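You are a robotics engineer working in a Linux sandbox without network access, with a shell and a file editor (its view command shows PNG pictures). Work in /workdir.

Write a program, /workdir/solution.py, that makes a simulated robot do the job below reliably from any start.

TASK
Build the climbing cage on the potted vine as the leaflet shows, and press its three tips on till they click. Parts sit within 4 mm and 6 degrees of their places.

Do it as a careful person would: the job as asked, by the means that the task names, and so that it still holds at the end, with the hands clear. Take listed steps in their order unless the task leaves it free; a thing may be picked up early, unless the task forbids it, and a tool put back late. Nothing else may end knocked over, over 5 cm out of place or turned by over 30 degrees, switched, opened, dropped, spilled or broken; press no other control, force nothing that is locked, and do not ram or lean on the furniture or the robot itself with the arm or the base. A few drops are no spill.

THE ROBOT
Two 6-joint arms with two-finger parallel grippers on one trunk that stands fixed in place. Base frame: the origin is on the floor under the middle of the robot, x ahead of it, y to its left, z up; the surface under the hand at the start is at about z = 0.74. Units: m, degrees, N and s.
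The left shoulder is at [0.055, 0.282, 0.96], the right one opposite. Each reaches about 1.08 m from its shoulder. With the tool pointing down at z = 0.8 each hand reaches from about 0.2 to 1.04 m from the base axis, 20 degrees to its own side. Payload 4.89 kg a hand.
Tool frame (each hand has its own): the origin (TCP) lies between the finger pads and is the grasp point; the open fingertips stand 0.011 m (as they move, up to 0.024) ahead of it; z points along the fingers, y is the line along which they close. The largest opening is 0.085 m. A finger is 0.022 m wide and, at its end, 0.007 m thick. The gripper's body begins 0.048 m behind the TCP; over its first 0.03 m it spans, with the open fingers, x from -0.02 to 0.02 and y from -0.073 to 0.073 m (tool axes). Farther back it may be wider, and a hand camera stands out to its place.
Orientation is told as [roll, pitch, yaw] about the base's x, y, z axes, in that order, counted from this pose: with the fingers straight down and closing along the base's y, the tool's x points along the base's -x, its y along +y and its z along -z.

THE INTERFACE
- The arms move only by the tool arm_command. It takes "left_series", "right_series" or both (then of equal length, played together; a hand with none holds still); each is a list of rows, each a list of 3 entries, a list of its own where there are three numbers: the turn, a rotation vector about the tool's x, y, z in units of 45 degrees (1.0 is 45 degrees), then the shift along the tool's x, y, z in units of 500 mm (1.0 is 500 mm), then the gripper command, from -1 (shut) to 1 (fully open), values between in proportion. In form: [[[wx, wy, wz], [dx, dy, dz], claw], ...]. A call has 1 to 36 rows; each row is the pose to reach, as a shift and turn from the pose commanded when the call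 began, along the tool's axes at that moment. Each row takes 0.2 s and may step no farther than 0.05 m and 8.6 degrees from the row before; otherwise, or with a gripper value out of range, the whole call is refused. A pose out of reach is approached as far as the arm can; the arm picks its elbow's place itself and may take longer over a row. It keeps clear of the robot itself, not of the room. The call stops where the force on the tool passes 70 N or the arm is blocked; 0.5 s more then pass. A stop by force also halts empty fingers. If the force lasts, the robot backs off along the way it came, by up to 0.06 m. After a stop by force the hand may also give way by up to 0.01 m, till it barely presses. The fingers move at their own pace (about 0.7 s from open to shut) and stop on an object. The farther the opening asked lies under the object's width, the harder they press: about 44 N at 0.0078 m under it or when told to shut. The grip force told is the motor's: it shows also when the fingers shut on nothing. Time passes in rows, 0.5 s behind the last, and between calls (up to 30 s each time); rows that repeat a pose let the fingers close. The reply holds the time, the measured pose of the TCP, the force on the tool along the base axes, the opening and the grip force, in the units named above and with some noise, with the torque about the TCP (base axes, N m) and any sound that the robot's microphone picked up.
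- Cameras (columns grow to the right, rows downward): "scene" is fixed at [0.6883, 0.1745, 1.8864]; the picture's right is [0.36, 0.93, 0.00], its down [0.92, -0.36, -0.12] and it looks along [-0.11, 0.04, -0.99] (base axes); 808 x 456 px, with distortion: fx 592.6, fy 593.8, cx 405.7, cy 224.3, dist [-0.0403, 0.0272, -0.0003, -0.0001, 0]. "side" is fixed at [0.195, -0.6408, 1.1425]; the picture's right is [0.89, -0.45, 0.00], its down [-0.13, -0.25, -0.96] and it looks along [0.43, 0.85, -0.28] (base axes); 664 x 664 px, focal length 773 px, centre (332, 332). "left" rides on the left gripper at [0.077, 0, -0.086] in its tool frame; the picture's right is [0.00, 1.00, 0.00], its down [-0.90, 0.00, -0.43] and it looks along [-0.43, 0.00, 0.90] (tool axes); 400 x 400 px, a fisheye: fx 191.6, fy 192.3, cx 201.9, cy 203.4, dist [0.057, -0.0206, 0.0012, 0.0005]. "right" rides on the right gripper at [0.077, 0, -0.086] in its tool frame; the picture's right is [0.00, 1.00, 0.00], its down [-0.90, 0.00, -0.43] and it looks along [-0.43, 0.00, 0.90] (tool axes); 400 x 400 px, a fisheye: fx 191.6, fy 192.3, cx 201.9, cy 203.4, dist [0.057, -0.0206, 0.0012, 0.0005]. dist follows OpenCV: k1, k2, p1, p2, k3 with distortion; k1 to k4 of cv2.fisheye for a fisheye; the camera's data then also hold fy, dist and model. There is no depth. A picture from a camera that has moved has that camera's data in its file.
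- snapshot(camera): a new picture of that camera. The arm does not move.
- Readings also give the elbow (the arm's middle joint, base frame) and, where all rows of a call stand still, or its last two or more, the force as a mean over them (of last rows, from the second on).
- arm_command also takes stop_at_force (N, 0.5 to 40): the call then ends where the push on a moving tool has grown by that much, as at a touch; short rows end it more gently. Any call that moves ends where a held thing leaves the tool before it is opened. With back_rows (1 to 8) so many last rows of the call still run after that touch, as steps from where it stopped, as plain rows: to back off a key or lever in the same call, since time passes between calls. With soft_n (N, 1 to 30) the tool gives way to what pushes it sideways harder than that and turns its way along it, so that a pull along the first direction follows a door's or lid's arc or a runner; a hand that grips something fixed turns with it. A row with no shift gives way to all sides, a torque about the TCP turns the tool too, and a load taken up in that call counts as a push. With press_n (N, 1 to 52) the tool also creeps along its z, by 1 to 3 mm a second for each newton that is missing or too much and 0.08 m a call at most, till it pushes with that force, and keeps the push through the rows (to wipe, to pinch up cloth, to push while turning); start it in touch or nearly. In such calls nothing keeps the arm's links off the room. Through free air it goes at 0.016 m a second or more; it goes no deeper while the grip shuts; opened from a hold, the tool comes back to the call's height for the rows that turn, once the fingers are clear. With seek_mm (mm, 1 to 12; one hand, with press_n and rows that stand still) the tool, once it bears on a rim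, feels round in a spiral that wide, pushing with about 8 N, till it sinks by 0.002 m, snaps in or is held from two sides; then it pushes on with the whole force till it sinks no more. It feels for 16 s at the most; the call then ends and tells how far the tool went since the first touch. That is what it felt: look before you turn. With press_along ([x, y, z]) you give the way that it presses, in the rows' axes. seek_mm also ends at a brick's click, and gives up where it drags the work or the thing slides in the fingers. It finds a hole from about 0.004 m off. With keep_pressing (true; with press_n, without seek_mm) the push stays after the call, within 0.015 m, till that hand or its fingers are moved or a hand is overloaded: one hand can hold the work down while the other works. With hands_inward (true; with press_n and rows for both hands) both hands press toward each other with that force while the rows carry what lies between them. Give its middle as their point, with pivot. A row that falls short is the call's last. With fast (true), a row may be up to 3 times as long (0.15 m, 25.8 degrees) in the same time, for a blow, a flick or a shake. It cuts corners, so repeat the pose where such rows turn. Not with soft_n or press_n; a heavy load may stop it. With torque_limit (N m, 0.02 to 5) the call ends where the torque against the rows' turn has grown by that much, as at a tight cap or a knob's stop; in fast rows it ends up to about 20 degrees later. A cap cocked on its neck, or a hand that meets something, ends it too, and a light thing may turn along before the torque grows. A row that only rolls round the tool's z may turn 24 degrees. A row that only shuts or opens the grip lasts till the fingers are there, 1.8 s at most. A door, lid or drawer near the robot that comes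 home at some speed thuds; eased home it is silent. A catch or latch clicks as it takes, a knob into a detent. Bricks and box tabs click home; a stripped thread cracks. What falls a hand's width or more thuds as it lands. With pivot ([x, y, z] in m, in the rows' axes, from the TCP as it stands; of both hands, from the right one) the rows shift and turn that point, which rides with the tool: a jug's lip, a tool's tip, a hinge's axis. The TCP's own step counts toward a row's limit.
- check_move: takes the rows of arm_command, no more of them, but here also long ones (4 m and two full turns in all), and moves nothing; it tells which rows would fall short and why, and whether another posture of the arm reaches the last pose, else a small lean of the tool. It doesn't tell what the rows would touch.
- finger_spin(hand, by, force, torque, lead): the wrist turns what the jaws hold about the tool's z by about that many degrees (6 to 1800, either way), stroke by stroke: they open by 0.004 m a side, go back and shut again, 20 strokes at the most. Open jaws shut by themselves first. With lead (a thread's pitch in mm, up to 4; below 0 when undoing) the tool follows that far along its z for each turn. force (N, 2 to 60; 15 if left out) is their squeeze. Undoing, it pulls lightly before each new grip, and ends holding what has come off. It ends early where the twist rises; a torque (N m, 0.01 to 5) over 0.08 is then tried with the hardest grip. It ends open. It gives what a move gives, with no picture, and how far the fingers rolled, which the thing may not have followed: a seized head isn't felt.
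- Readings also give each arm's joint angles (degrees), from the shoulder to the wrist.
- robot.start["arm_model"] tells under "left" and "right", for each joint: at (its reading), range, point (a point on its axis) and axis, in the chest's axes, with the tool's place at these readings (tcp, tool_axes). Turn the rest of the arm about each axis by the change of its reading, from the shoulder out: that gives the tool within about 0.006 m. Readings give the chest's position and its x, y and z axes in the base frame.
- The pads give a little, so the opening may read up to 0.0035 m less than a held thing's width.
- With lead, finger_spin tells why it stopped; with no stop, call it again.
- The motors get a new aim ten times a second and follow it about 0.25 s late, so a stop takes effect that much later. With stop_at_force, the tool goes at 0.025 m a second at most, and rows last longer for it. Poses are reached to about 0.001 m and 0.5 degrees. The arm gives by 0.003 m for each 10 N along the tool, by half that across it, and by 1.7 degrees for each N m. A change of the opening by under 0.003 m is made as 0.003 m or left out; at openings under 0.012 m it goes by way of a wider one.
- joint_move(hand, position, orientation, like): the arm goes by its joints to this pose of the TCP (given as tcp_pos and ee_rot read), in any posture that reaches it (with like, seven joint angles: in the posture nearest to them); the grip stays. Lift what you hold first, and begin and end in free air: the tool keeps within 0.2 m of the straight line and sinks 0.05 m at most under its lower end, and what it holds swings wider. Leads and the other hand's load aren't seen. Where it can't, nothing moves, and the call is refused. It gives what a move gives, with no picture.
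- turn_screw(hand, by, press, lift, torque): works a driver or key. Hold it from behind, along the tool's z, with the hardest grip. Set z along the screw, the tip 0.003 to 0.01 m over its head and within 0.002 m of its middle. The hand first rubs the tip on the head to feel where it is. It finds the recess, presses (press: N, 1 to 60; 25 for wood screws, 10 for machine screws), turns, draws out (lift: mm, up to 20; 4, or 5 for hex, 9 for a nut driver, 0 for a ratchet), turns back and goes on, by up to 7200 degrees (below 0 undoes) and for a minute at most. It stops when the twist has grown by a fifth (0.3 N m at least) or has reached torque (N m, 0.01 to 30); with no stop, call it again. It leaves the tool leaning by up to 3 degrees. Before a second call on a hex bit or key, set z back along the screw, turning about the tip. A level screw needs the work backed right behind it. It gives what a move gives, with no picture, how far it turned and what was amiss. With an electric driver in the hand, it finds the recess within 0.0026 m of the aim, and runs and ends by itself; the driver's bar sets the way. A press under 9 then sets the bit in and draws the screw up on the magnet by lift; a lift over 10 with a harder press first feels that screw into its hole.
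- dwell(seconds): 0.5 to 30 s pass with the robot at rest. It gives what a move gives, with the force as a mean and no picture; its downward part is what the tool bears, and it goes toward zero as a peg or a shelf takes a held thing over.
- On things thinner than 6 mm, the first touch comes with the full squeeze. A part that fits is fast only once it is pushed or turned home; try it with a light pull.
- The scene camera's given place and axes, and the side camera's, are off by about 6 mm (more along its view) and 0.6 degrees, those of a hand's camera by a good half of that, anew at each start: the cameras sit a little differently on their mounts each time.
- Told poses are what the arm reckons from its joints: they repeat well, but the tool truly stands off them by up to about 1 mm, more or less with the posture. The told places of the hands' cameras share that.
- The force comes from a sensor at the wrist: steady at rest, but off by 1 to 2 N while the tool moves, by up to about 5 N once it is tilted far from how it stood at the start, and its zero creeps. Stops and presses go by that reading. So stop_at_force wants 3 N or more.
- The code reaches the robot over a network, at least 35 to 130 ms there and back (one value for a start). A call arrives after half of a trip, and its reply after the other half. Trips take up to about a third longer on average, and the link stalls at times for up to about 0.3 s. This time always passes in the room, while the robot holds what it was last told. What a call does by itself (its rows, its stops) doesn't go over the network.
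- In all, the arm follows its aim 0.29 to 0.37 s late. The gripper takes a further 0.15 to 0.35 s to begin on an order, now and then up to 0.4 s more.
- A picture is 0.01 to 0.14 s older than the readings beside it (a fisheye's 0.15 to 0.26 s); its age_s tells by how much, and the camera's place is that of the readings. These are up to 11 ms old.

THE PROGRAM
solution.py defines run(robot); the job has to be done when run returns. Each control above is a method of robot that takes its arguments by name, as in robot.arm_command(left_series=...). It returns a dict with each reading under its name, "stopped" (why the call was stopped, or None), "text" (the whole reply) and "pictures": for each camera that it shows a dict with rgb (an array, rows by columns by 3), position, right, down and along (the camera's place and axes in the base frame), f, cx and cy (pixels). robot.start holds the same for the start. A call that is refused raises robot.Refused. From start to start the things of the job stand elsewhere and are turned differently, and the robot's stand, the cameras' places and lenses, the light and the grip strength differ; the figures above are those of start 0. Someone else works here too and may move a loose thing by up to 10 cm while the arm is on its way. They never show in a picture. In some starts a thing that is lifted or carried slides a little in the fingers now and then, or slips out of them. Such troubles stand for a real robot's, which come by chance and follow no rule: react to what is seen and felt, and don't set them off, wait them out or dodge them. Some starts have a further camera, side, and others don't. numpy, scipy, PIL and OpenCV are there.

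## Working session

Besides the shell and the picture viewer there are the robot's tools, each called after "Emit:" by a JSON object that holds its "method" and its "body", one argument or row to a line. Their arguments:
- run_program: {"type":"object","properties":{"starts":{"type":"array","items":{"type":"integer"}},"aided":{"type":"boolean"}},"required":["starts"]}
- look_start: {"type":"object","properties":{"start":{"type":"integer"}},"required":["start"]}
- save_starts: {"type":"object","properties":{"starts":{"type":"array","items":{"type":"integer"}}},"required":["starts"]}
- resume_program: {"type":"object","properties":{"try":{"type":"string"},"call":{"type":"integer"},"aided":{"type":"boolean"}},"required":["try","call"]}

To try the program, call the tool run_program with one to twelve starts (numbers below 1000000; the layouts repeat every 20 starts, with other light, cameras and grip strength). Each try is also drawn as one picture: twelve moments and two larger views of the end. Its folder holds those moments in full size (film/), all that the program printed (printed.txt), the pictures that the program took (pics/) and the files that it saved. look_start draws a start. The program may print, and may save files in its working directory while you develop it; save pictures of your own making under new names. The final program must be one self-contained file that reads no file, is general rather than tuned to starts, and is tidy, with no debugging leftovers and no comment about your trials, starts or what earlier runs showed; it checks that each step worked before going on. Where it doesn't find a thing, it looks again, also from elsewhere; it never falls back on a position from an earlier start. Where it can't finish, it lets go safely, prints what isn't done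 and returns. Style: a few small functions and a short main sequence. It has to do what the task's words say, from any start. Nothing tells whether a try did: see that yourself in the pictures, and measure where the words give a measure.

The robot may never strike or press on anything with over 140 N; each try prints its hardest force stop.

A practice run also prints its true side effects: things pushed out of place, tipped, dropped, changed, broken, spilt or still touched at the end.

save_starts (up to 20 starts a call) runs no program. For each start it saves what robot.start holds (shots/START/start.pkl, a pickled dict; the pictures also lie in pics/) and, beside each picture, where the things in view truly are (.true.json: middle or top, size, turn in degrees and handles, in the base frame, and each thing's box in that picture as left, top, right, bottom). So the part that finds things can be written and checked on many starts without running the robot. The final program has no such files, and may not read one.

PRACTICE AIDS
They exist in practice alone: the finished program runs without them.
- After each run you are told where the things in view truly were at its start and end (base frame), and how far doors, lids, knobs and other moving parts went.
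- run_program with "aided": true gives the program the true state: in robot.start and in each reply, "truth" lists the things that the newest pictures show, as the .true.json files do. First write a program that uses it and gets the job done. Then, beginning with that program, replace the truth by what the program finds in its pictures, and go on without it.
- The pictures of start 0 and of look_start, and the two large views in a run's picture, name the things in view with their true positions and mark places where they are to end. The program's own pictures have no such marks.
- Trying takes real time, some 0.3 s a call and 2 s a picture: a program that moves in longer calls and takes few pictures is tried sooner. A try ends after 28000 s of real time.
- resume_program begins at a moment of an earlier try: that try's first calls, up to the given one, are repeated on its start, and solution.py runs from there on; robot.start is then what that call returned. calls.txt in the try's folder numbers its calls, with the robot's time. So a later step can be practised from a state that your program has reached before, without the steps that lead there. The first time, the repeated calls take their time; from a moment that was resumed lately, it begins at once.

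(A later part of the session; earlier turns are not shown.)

View /workdir/v/a.png

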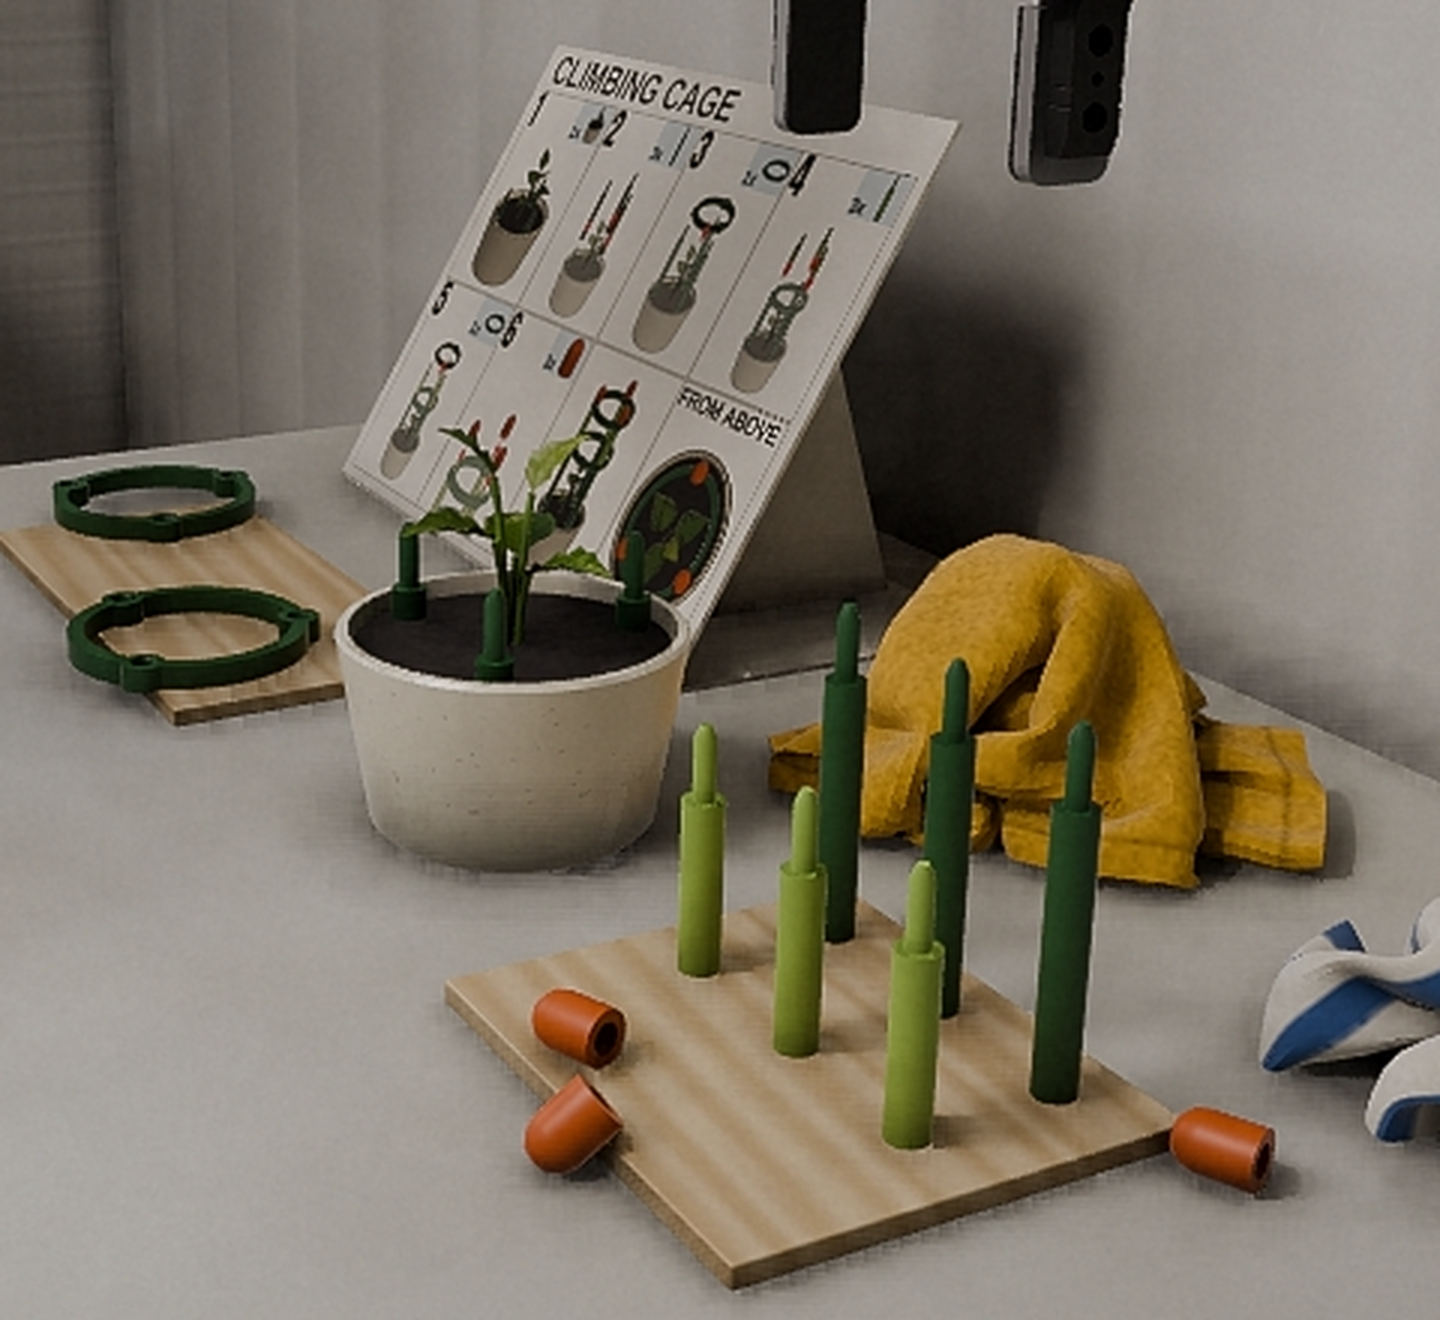

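View /workdir/v/scene_0.png

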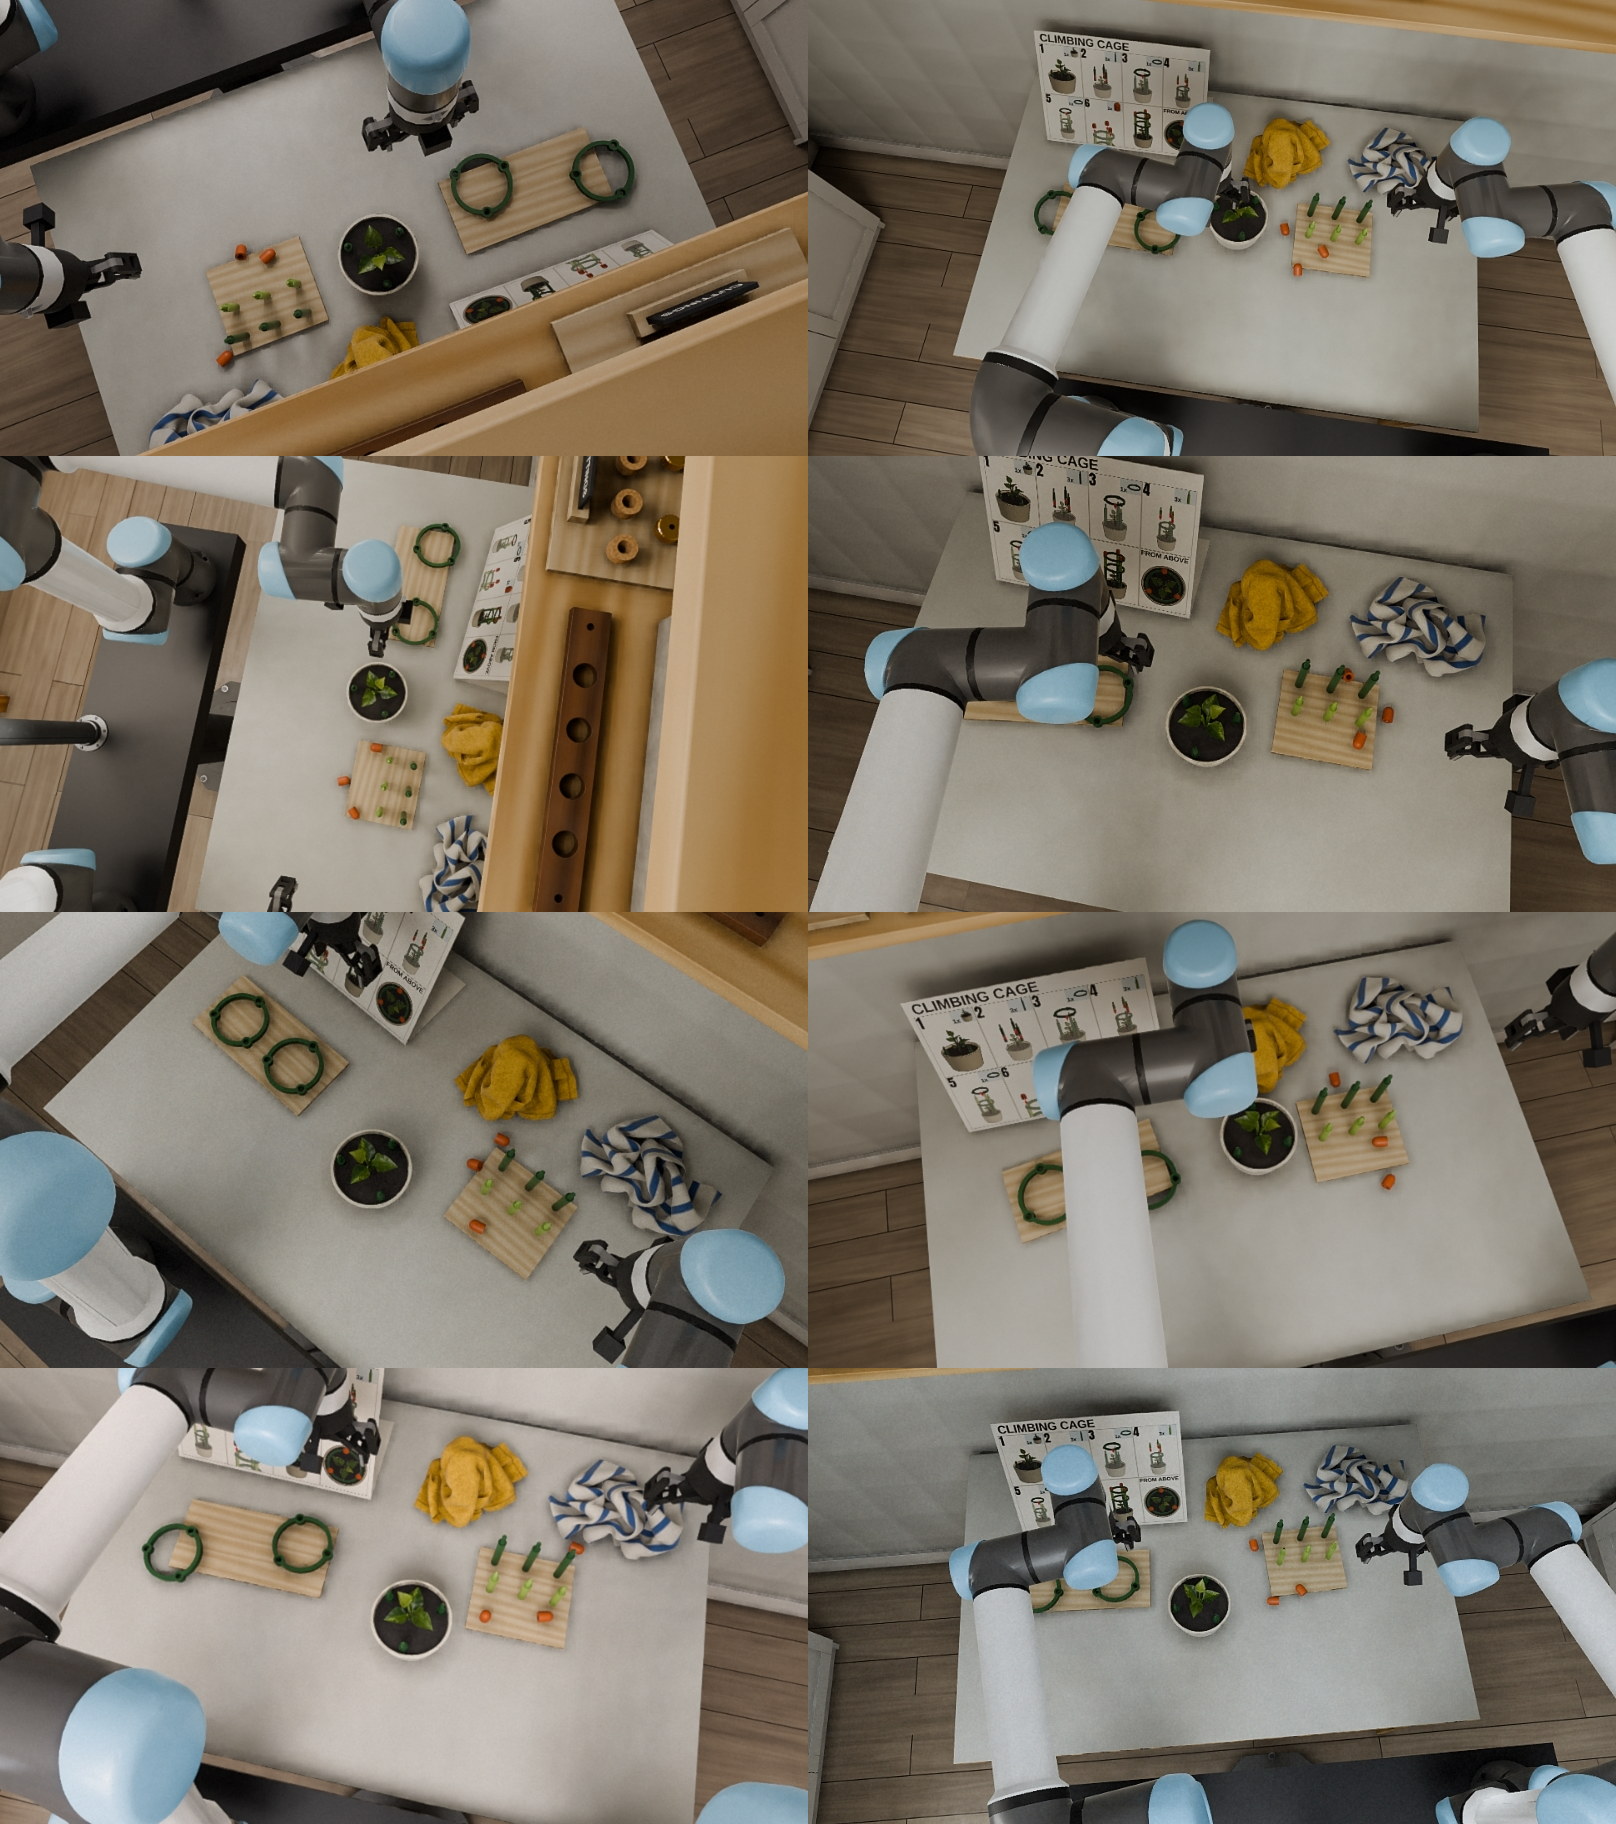

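View /workdir/v/side_0.png

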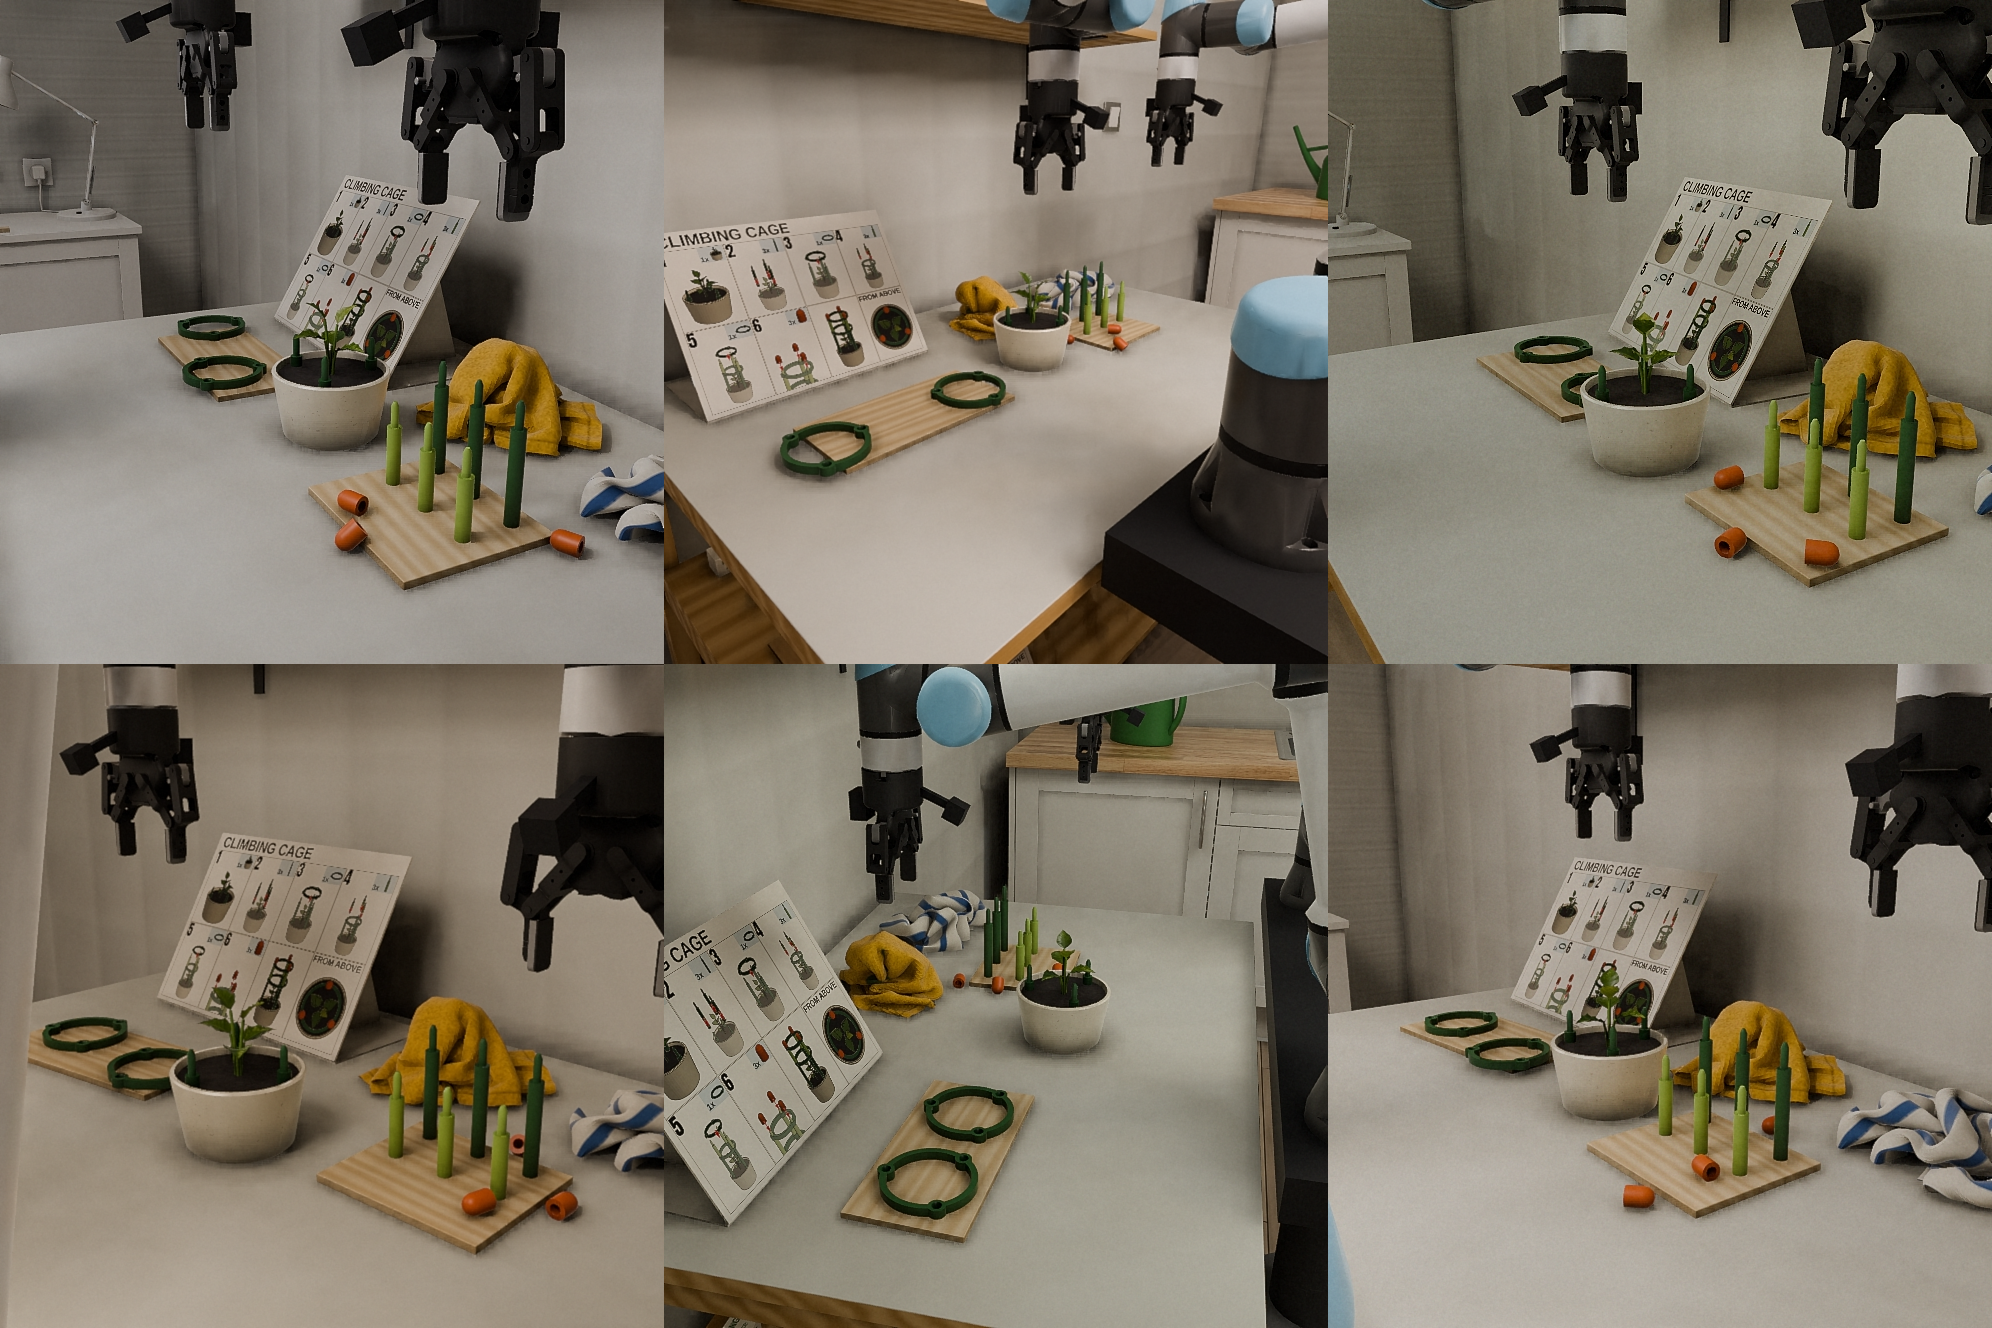

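```bash
cd /workdir; python3 - <<'E'
import json,pickle
for i in range(20):
    T={}
    for c in ['scene','side','left','right']:
        for t in json.load(open(f'/workdir/shots/{i}/pics/000_{c}.true.json'))['things']:
            T[(t['name'],tuple(t.get('centre',[])))]=t
    d=pickle.load(open(f'shots/{i}/start.pkl','rb'))
    print('---',i,d['left_tcp_pos'],d['left_ee_rot'],d['right_tcp_pos'],d['right_ee_rot'],d['chest position'],'scene',d['pictures']['scene']['position'])
    s=''
    for (n,c),t in sorted(T.items()):
        if n in('long stake','short stake','hoop board','tea towel','yellow t-shirt'): continue
        s+=f" {n.split()[-1]}{list(c)} {t.get('yaw'):.0f}/{t.get('tilt')};".replace(', ',',') if t.get('yaw') is not None else n
    print(s)
E
python3 -c "
from PIL import Image
a=Image.open('shots/1/pics/000_side.png').crop((0,200,280,430)).resize((1400,1150),Image.LANCZOS).save('v/a.png')
"
```

```text
--- 0 [0.4909, 0.271, 1.1177] [0.0, -0.1, -0.1] [0.522, -0.2044, 1.0777] [0.0, 0.0, 0.0] [-0.0001, 0.0001, 0.9601] scene [0.6883 0.1745 1.8864]
 hoop[0.538,0.393,0.755] 108/0; hoop[0.597,0.622,0.755] 136/0; plate[0.775,0.39,1.41] -90/0; vine[0.599,0.157,0.825] 26/0; board[0.59,-0.07,0.753] -90/0; tip[0.494,-0.087,0.753] -96/130; tip[0.521,-0.039,0.759] -158/90; tip[0.672,-0.18,0.75] -155/90;
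--- 1 [0.5151, 0.2214, 1.0743] [0.0, 0.0, 0.0] [0.5316, -0.1777, 1.0985] [0.0, 0.0, 0.0] [0.0001, -0.0, 0.9601] scene [0.0685 0.1453 2.1349]
 hoop[0.551,0.363,0.755] -178/0; hoop[0.556,0.623,0.755] 150/0; vine[0.59,0.17,0.825] -133/0; board[0.59,-0.07,0.753] -90/0; tip[0.498,0.01,0.757] 97/56; tip[0.548,-0.049,0.759] -56/90; tip[0.596,0.05,0.75] -72/90;
--- 2 [0.5946, 0.3249, 1.0336] [-0.1, 0.0, 0.2] [0.5189, -0.212, 1.0749] [0.0, 0.0, 0.0] [-0.0, 0.0001, 0.9602] scene [0.6704 0.1211 1.8698]
 hoop[0.644,0.407,0.755] -144/0; hoop[0.669,0.622,0.755] -161/0; leaflet[0.888,0.48,0.873] -97/0; vine[0.587,0.21,0.825] 89/0; board[0.64,-0.006,0.753] -92/0; tip[0.538,-0.014,0.75] 111/90; tip[0.578,-0.086,0.759] 43/90; tip[0.602,0.079,0.759] -87/90;
--- 3 [0.6242, 0.3979, 1.0432] [-0.2, 0.0, 0.1] [0.5847, -0.1642, 1.0178] [0.0, 0.0, 0.0] [0.0, 0.0002, 0.96] scene [0.3313 0.1838 1.8383]
 hoop[0.66,0.462,0.755] -55/0; hoop[0.67,0.652,0.755] 114/0; leaflet[0.957,0.536,0.873] -92/0; vine[0.616,0.251,0.825] -40/0; board[0.69,0.03,0.753] -90/0; tip[0.651,-0.034,0.759] -105/90; tip[0.718,-0.086,0.75] 86/90; tip[0.785,0.001,0.753] 96/133;
--- 4 [0.6726, 0.3726, 1.0449] [0.0, 0.0, 0.0] [0.5139, -0.2231, 1.0768] [0.0, 0.0, 0.1] [-0.0002, 0.0001, 0.9601] scene [ 0.3188 -0.034   1.8716]
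 hoop[0.563,0.443,0.755] -3/0; hoop[0.572,0.599,0.755] -3/0; leaflet[0.848,0.5,0.873] -94/0; vine[0.482,0.174,0.825] 146/0; board[0.59,-0.07,0.753] -90/0; tip[0.526,-0.035,0.759] -170/90; tip[0.619,0.039,0.752] -171/123; tip[0.693,0.023,0.75] 10/90;
--- 5 [0.6547, 0.2625, 1.0762] [0.0, 0.0, 0.0] [0.6077, -0.269, 1.037] [0.0, 0.0, 0.0] [-0.0001, -0.0001, 0.9599] scene [0.309  0.3249 1.8898]
 hoop[0.576,0.395,0.755] -100/0; hoop[0.59,0.593,0.755] 9/0; leaflet[0.846,0.528,0.873] -90/0; vine[0.603,0.175,0.825] -89/0; board[0.59,-0.02,0.753] -90/0; tip[0.478,-0.064,0.75] 44/90; tip[0.557,-0.064,0.759] 172/90; tip[0.703,-0.015,0.75] -92/90;
--- 6 [0.662, 0.2395, 1.0246] [0.0, 0.0, 0.1] [0.6762, -0.3054, 1.0212] [0.0, 0.0, 0.0] [-0.0001, -0.0002, 0.9601] scene [0.1969 0.0196 1.849 ]
 hoop[0.536,0.566,0.753] -27/6; hoop[0.605,0.322,0.755] 20/0; leaflet[0.835,0.419,0.873] -92/0; vine[0.481,0.075,0.825] 88/0; board[0.59,-0.12,0.753] -90/0; tip[0.532,-0.058,0.763] -90/0; tip[0.556,-0.17,0.759] 13/90; tip[0.712,-0.214,0.75] 167/90;
--- 7 [0.5733, 0.3733, 1.1188] [0.1, 0.0, 0.1] [0.534, -0.172, 1.0601] [0.0, 0.0, 0.0] [0.0001, 0.0001, 0.96] scene [0.1377 0.2095 2.1372]
 hoop[0.625,0.6,0.755] 138/0; hoop[0.644,0.406,0.755] 4/0; leaflet[0.881,0.426,0.873] -90/0; vine[0.54,0.203,0.825] 11/0; board[0.655,-0.067,0.753] -87/0; tip[0.554,0.024,0.75] 177/90; tip[0.575,-0.046,0.759] 121/90; tip[0.701,0.054,0.75] -81/90;
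--- 8 [0.5026, 0.2482, 1.0925] [0.0, 0.0, 0.0] [0.5905, -0.2208, 1.1203] [0.0, 0.0, 0.0] [0.0001, 0.0001, 0.96] scene [0.607  0.2448 1.8892]
 hoop[0.576,0.428,0.755] -179/0; hoop[0.589,0.631,0.755] -120/0; vine[0.579,0.227,0.825] 160/0; board[0.59,-0.02,0.753] -90/0; tip[0.46,0.029,0.75] -138/90; tip[0.479,-0.099,0.75] 168/90; tip[0.532,-0.02,0.763] -90/0;
--- 9 [0.6225, 0.4303, 1.0595] [0.0, 0.0, 0.0] [0.5628, -0.1924, 1.0289] [0.0, 0.0, 0.0] [0.0, 0.0001, 0.96] scene [0.3396 0.121  1.884 ]
 hoop[0.534,0.401,0.755] -11/0; hoop[0.578,0.567,0.755] 63/0; leaflet[0.854,0.518,0.873] -92/0; vine[0.551,0.208,0.825] -50/0; board[0.59,-0.02,0.753] -90/0; tip[0.522,0.053,0.759] 10/90; tip[0.527,-0.054,0.759] 104/90; tip[0.54,-0.15,0.75] 54/90;
--- 10 [0.5363, 0.1637, 1.1004] [0.0, -0.1, 0.1] [0.5574, -0.2284, 1.0471] [0.0, 0.0, 0.0] [0.0001, 0.0001, 0.9599] scene [ 0.6553 -0.0157  1.8312]
 hoop[0.526,0.314,0.755] 109/0; hoop[0.597,0.495,0.755] 177/0; vine[0.608,0.122,0.825] 3/0; rail[0.805,0.025,1.386] -90/0; board[0.596,-0.123,0.753] -94/0; tip[0.468,-0.098,0.75] -36/90; tip[0.525,-0.033,0.759] 34/90; tip[0.557,-0.081,0.759] -156/90;
--- 11 [0.6007, 0.294, 1.11] [0.0, 0.0, 0.0] [0.5523, -0.0953, 1.0261] [0.0, -0.1, 0.0] [0.0, -0.0, 0.96] scene [0.6143 0.261  1.8497]
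 hoop[0.531,0.452,0.755] -82/0; hoop[0.609,0.634,0.755] 0/0; leaflet[0.848,0.474,0.873] -94/0; vine[0.506,0.232,0.825] -55/0; rail[0.805,0.125,1.386] -90/0; board[0.59,-0.02,0.753] -90/0; tip[0.531,0.09,0.75] 84/90; tip[0.558,0.029,0.759] 80/90; tip[0.607,-0.128,0.752] -12/124;
--- 12 [0.6628, 0.4262, 1.0617] [0.0, 0.0, 0.0] [0.5352, -0.1669, 1.1078] [0.0, 0.0, 0.0] [0.0, 0.0001, 0.96] scene [ 0.6171 -0.0726  1.8151]
 cork[0.875,0.413,1.4] -90/0; hoop[0.585,0.438,0.755] 8/0; hoop[0.657,0.633,0.755] -78/0; leaflet[0.886,0.512,0.873] -96/0; plate[0.825,0.44,1.41] -90/0; vine[0.57,0.218,0.825] 21/0; tip[0.558,0.09,0.75] -99/90; tip[0.561,-0.019,0.759] -118/90; tip[0.582,-0.122,0.753] 7/137;
--- 13 [0.5733, 0.1845, 1.062] [0.0, 0.0, 0.0] [0.6201, -0.3238, 1.0509] [0.0, -0.1, 0.1] [-0.0001, 0.0001, 0.9601] scene [0.115  0.3976 2.1518]
 hoop[0.649,0.545,0.755] 128/0; hoop[0.671,0.382,0.755] -89/0; leaflet[0.891,0.36,0.873] -93/0; vine[0.532,0.131,0.825] 173/0; board[0.638,-0.112,0.753] -85/0; tip[0.529,-0.17,0.75] -153/90; tip[0.592,-0.164,0.759] -75/90; tip[0.599,-0.06,0.759] -69/90;
--- 14 [0.6189, 0.1707, 1.0631] [0.0, 0.0, 0.1] [0.6269, -0.3212, 1.0537] [0.0, 0.0, 0.1] [-0.0001, 0.0001, 0.96] scene [0.7279 0.1314 1.8879]
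 hoop[0.663,0.543,0.755] -130/0; hoop[0.677,0.35,0.755] 1/0; vine[0.644,0.124,0.825] -114/0; board[0.69,-0.12,0.753] -90/0; tip[0.585,-0.069,0.75] 36/90; tip[0.62,-0.193,0.759] 15/90; tip[0.692,-0.246,0.75] -122/90;
--- 15 [0.5535, 0.0924, 1.0866] [0.0, 0.0, 0.1] [0.6507, -0.3967, 1.0602] [0.0, 0.0, 0.0] [-0.0002, 0.0001, 0.96] scene [0.2708 0.0239 2.2578]
 hoop[0.522,0.303,0.755] -68/0; hoop[0.536,0.52,0.753] 120/6; vine[0.482,0.077,0.825] -3/0; rail[0.805,-0.025,1.386] -90/0; board[0.598,-0.177,0.753] -94/0; tip[0.516,-0.237,0.759] -20/90; tip[0.535,-0.197,0.759] -174/90; tip[0.544,-0.111,0.763] -94/0;
--- 16 [0.6356, 0.2629, 1.1243] [0.0, -0.1, 0.0] [0.5388, -0.1551, 1.0413] [0.0, 0.0, 0.0] [0.0001, -0.0001, 0.9599] scene [0.182  0.3424 1.8004]
 hoop[0.55,0.612,0.755] 174/0; hoop[0.58,0.379,0.755] -52/0; leaflet[0.839,0.477,0.873] -93/0; vine[0.5,0.152,0.825] 13/0; board[0.59,-0.07,0.753] -90/0; tip[0.489,-0.125,0.75] -170/90; tip[0.535,-0.035,0.759] -8/90; tip[0.557,-0.098,0.759] 96/90;
--- 17 [0.5908, 0.2449, 1.0232] [0.0, 0.1, 0.1] [0.5404, -0.2595, 1.048] [0.0, 0.0, 0.0] [-0.0001, 0.0001, 0.96] scene [0.1924 0.5986 2.1428]
 hoop[0.65,0.624,0.755] 71/0; hoop[0.656,0.393,0.755] -176/0; leaflet[0.89,0.447,0.873] -95/0; vine[0.574,0.131,0.825] 5/0; board[0.637,-0.065,0.753] -86/0; tip[0.544,-0.087,0.756] 92/62; tip[0.572,-0.048,0.759] 172/90; tip[0.598,0.001,0.759] 57/90;
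--- 18 [0.6676, 0.242, 1.0327] [-0.1, 0.0, 0.0] [0.6234, -0.3319, 1.0595] [0.0, -0.1, 0.0] [-0.0, -0.0001, 0.96] scene [0.2158 0.0603 1.8733]
 hoop[0.538,0.361,0.755] 72/0; hoop[0.614,0.519,0.755] -170/0; leaflet[0.845,0.426,0.873] -88/0; vine[0.606,0.137,0.825] 91/0; tip[0.444,-0.151,0.75] 178/90; tip[0.521,-0.239,0.75] 116/90; tip[0.537,-0.083,0.759] -96/90;
--- 19 [0.5412, 0.146, 1.0779] [0.0, 0.0, 0.0] [0.6436, -0.3348, 1.0613] [0.0, 0.0, 0.1] [0.0, -0.0001, 0.96] scene [ 0.1814 -0.1589  2.1445]
 hoop[0.633,0.316,0.755] -154/0; hoop[0.645,0.53,0.755] 103/0; vine[0.622,0.113,0.825] -4/0; board[0.69,-0.12,0.753] -90/0; tip[0.636,-0.048,0.759] 116/90; tip[0.655,-0.14,0.759] -172/90; tip[0.795,-0.103,0.75] -66/90;
```

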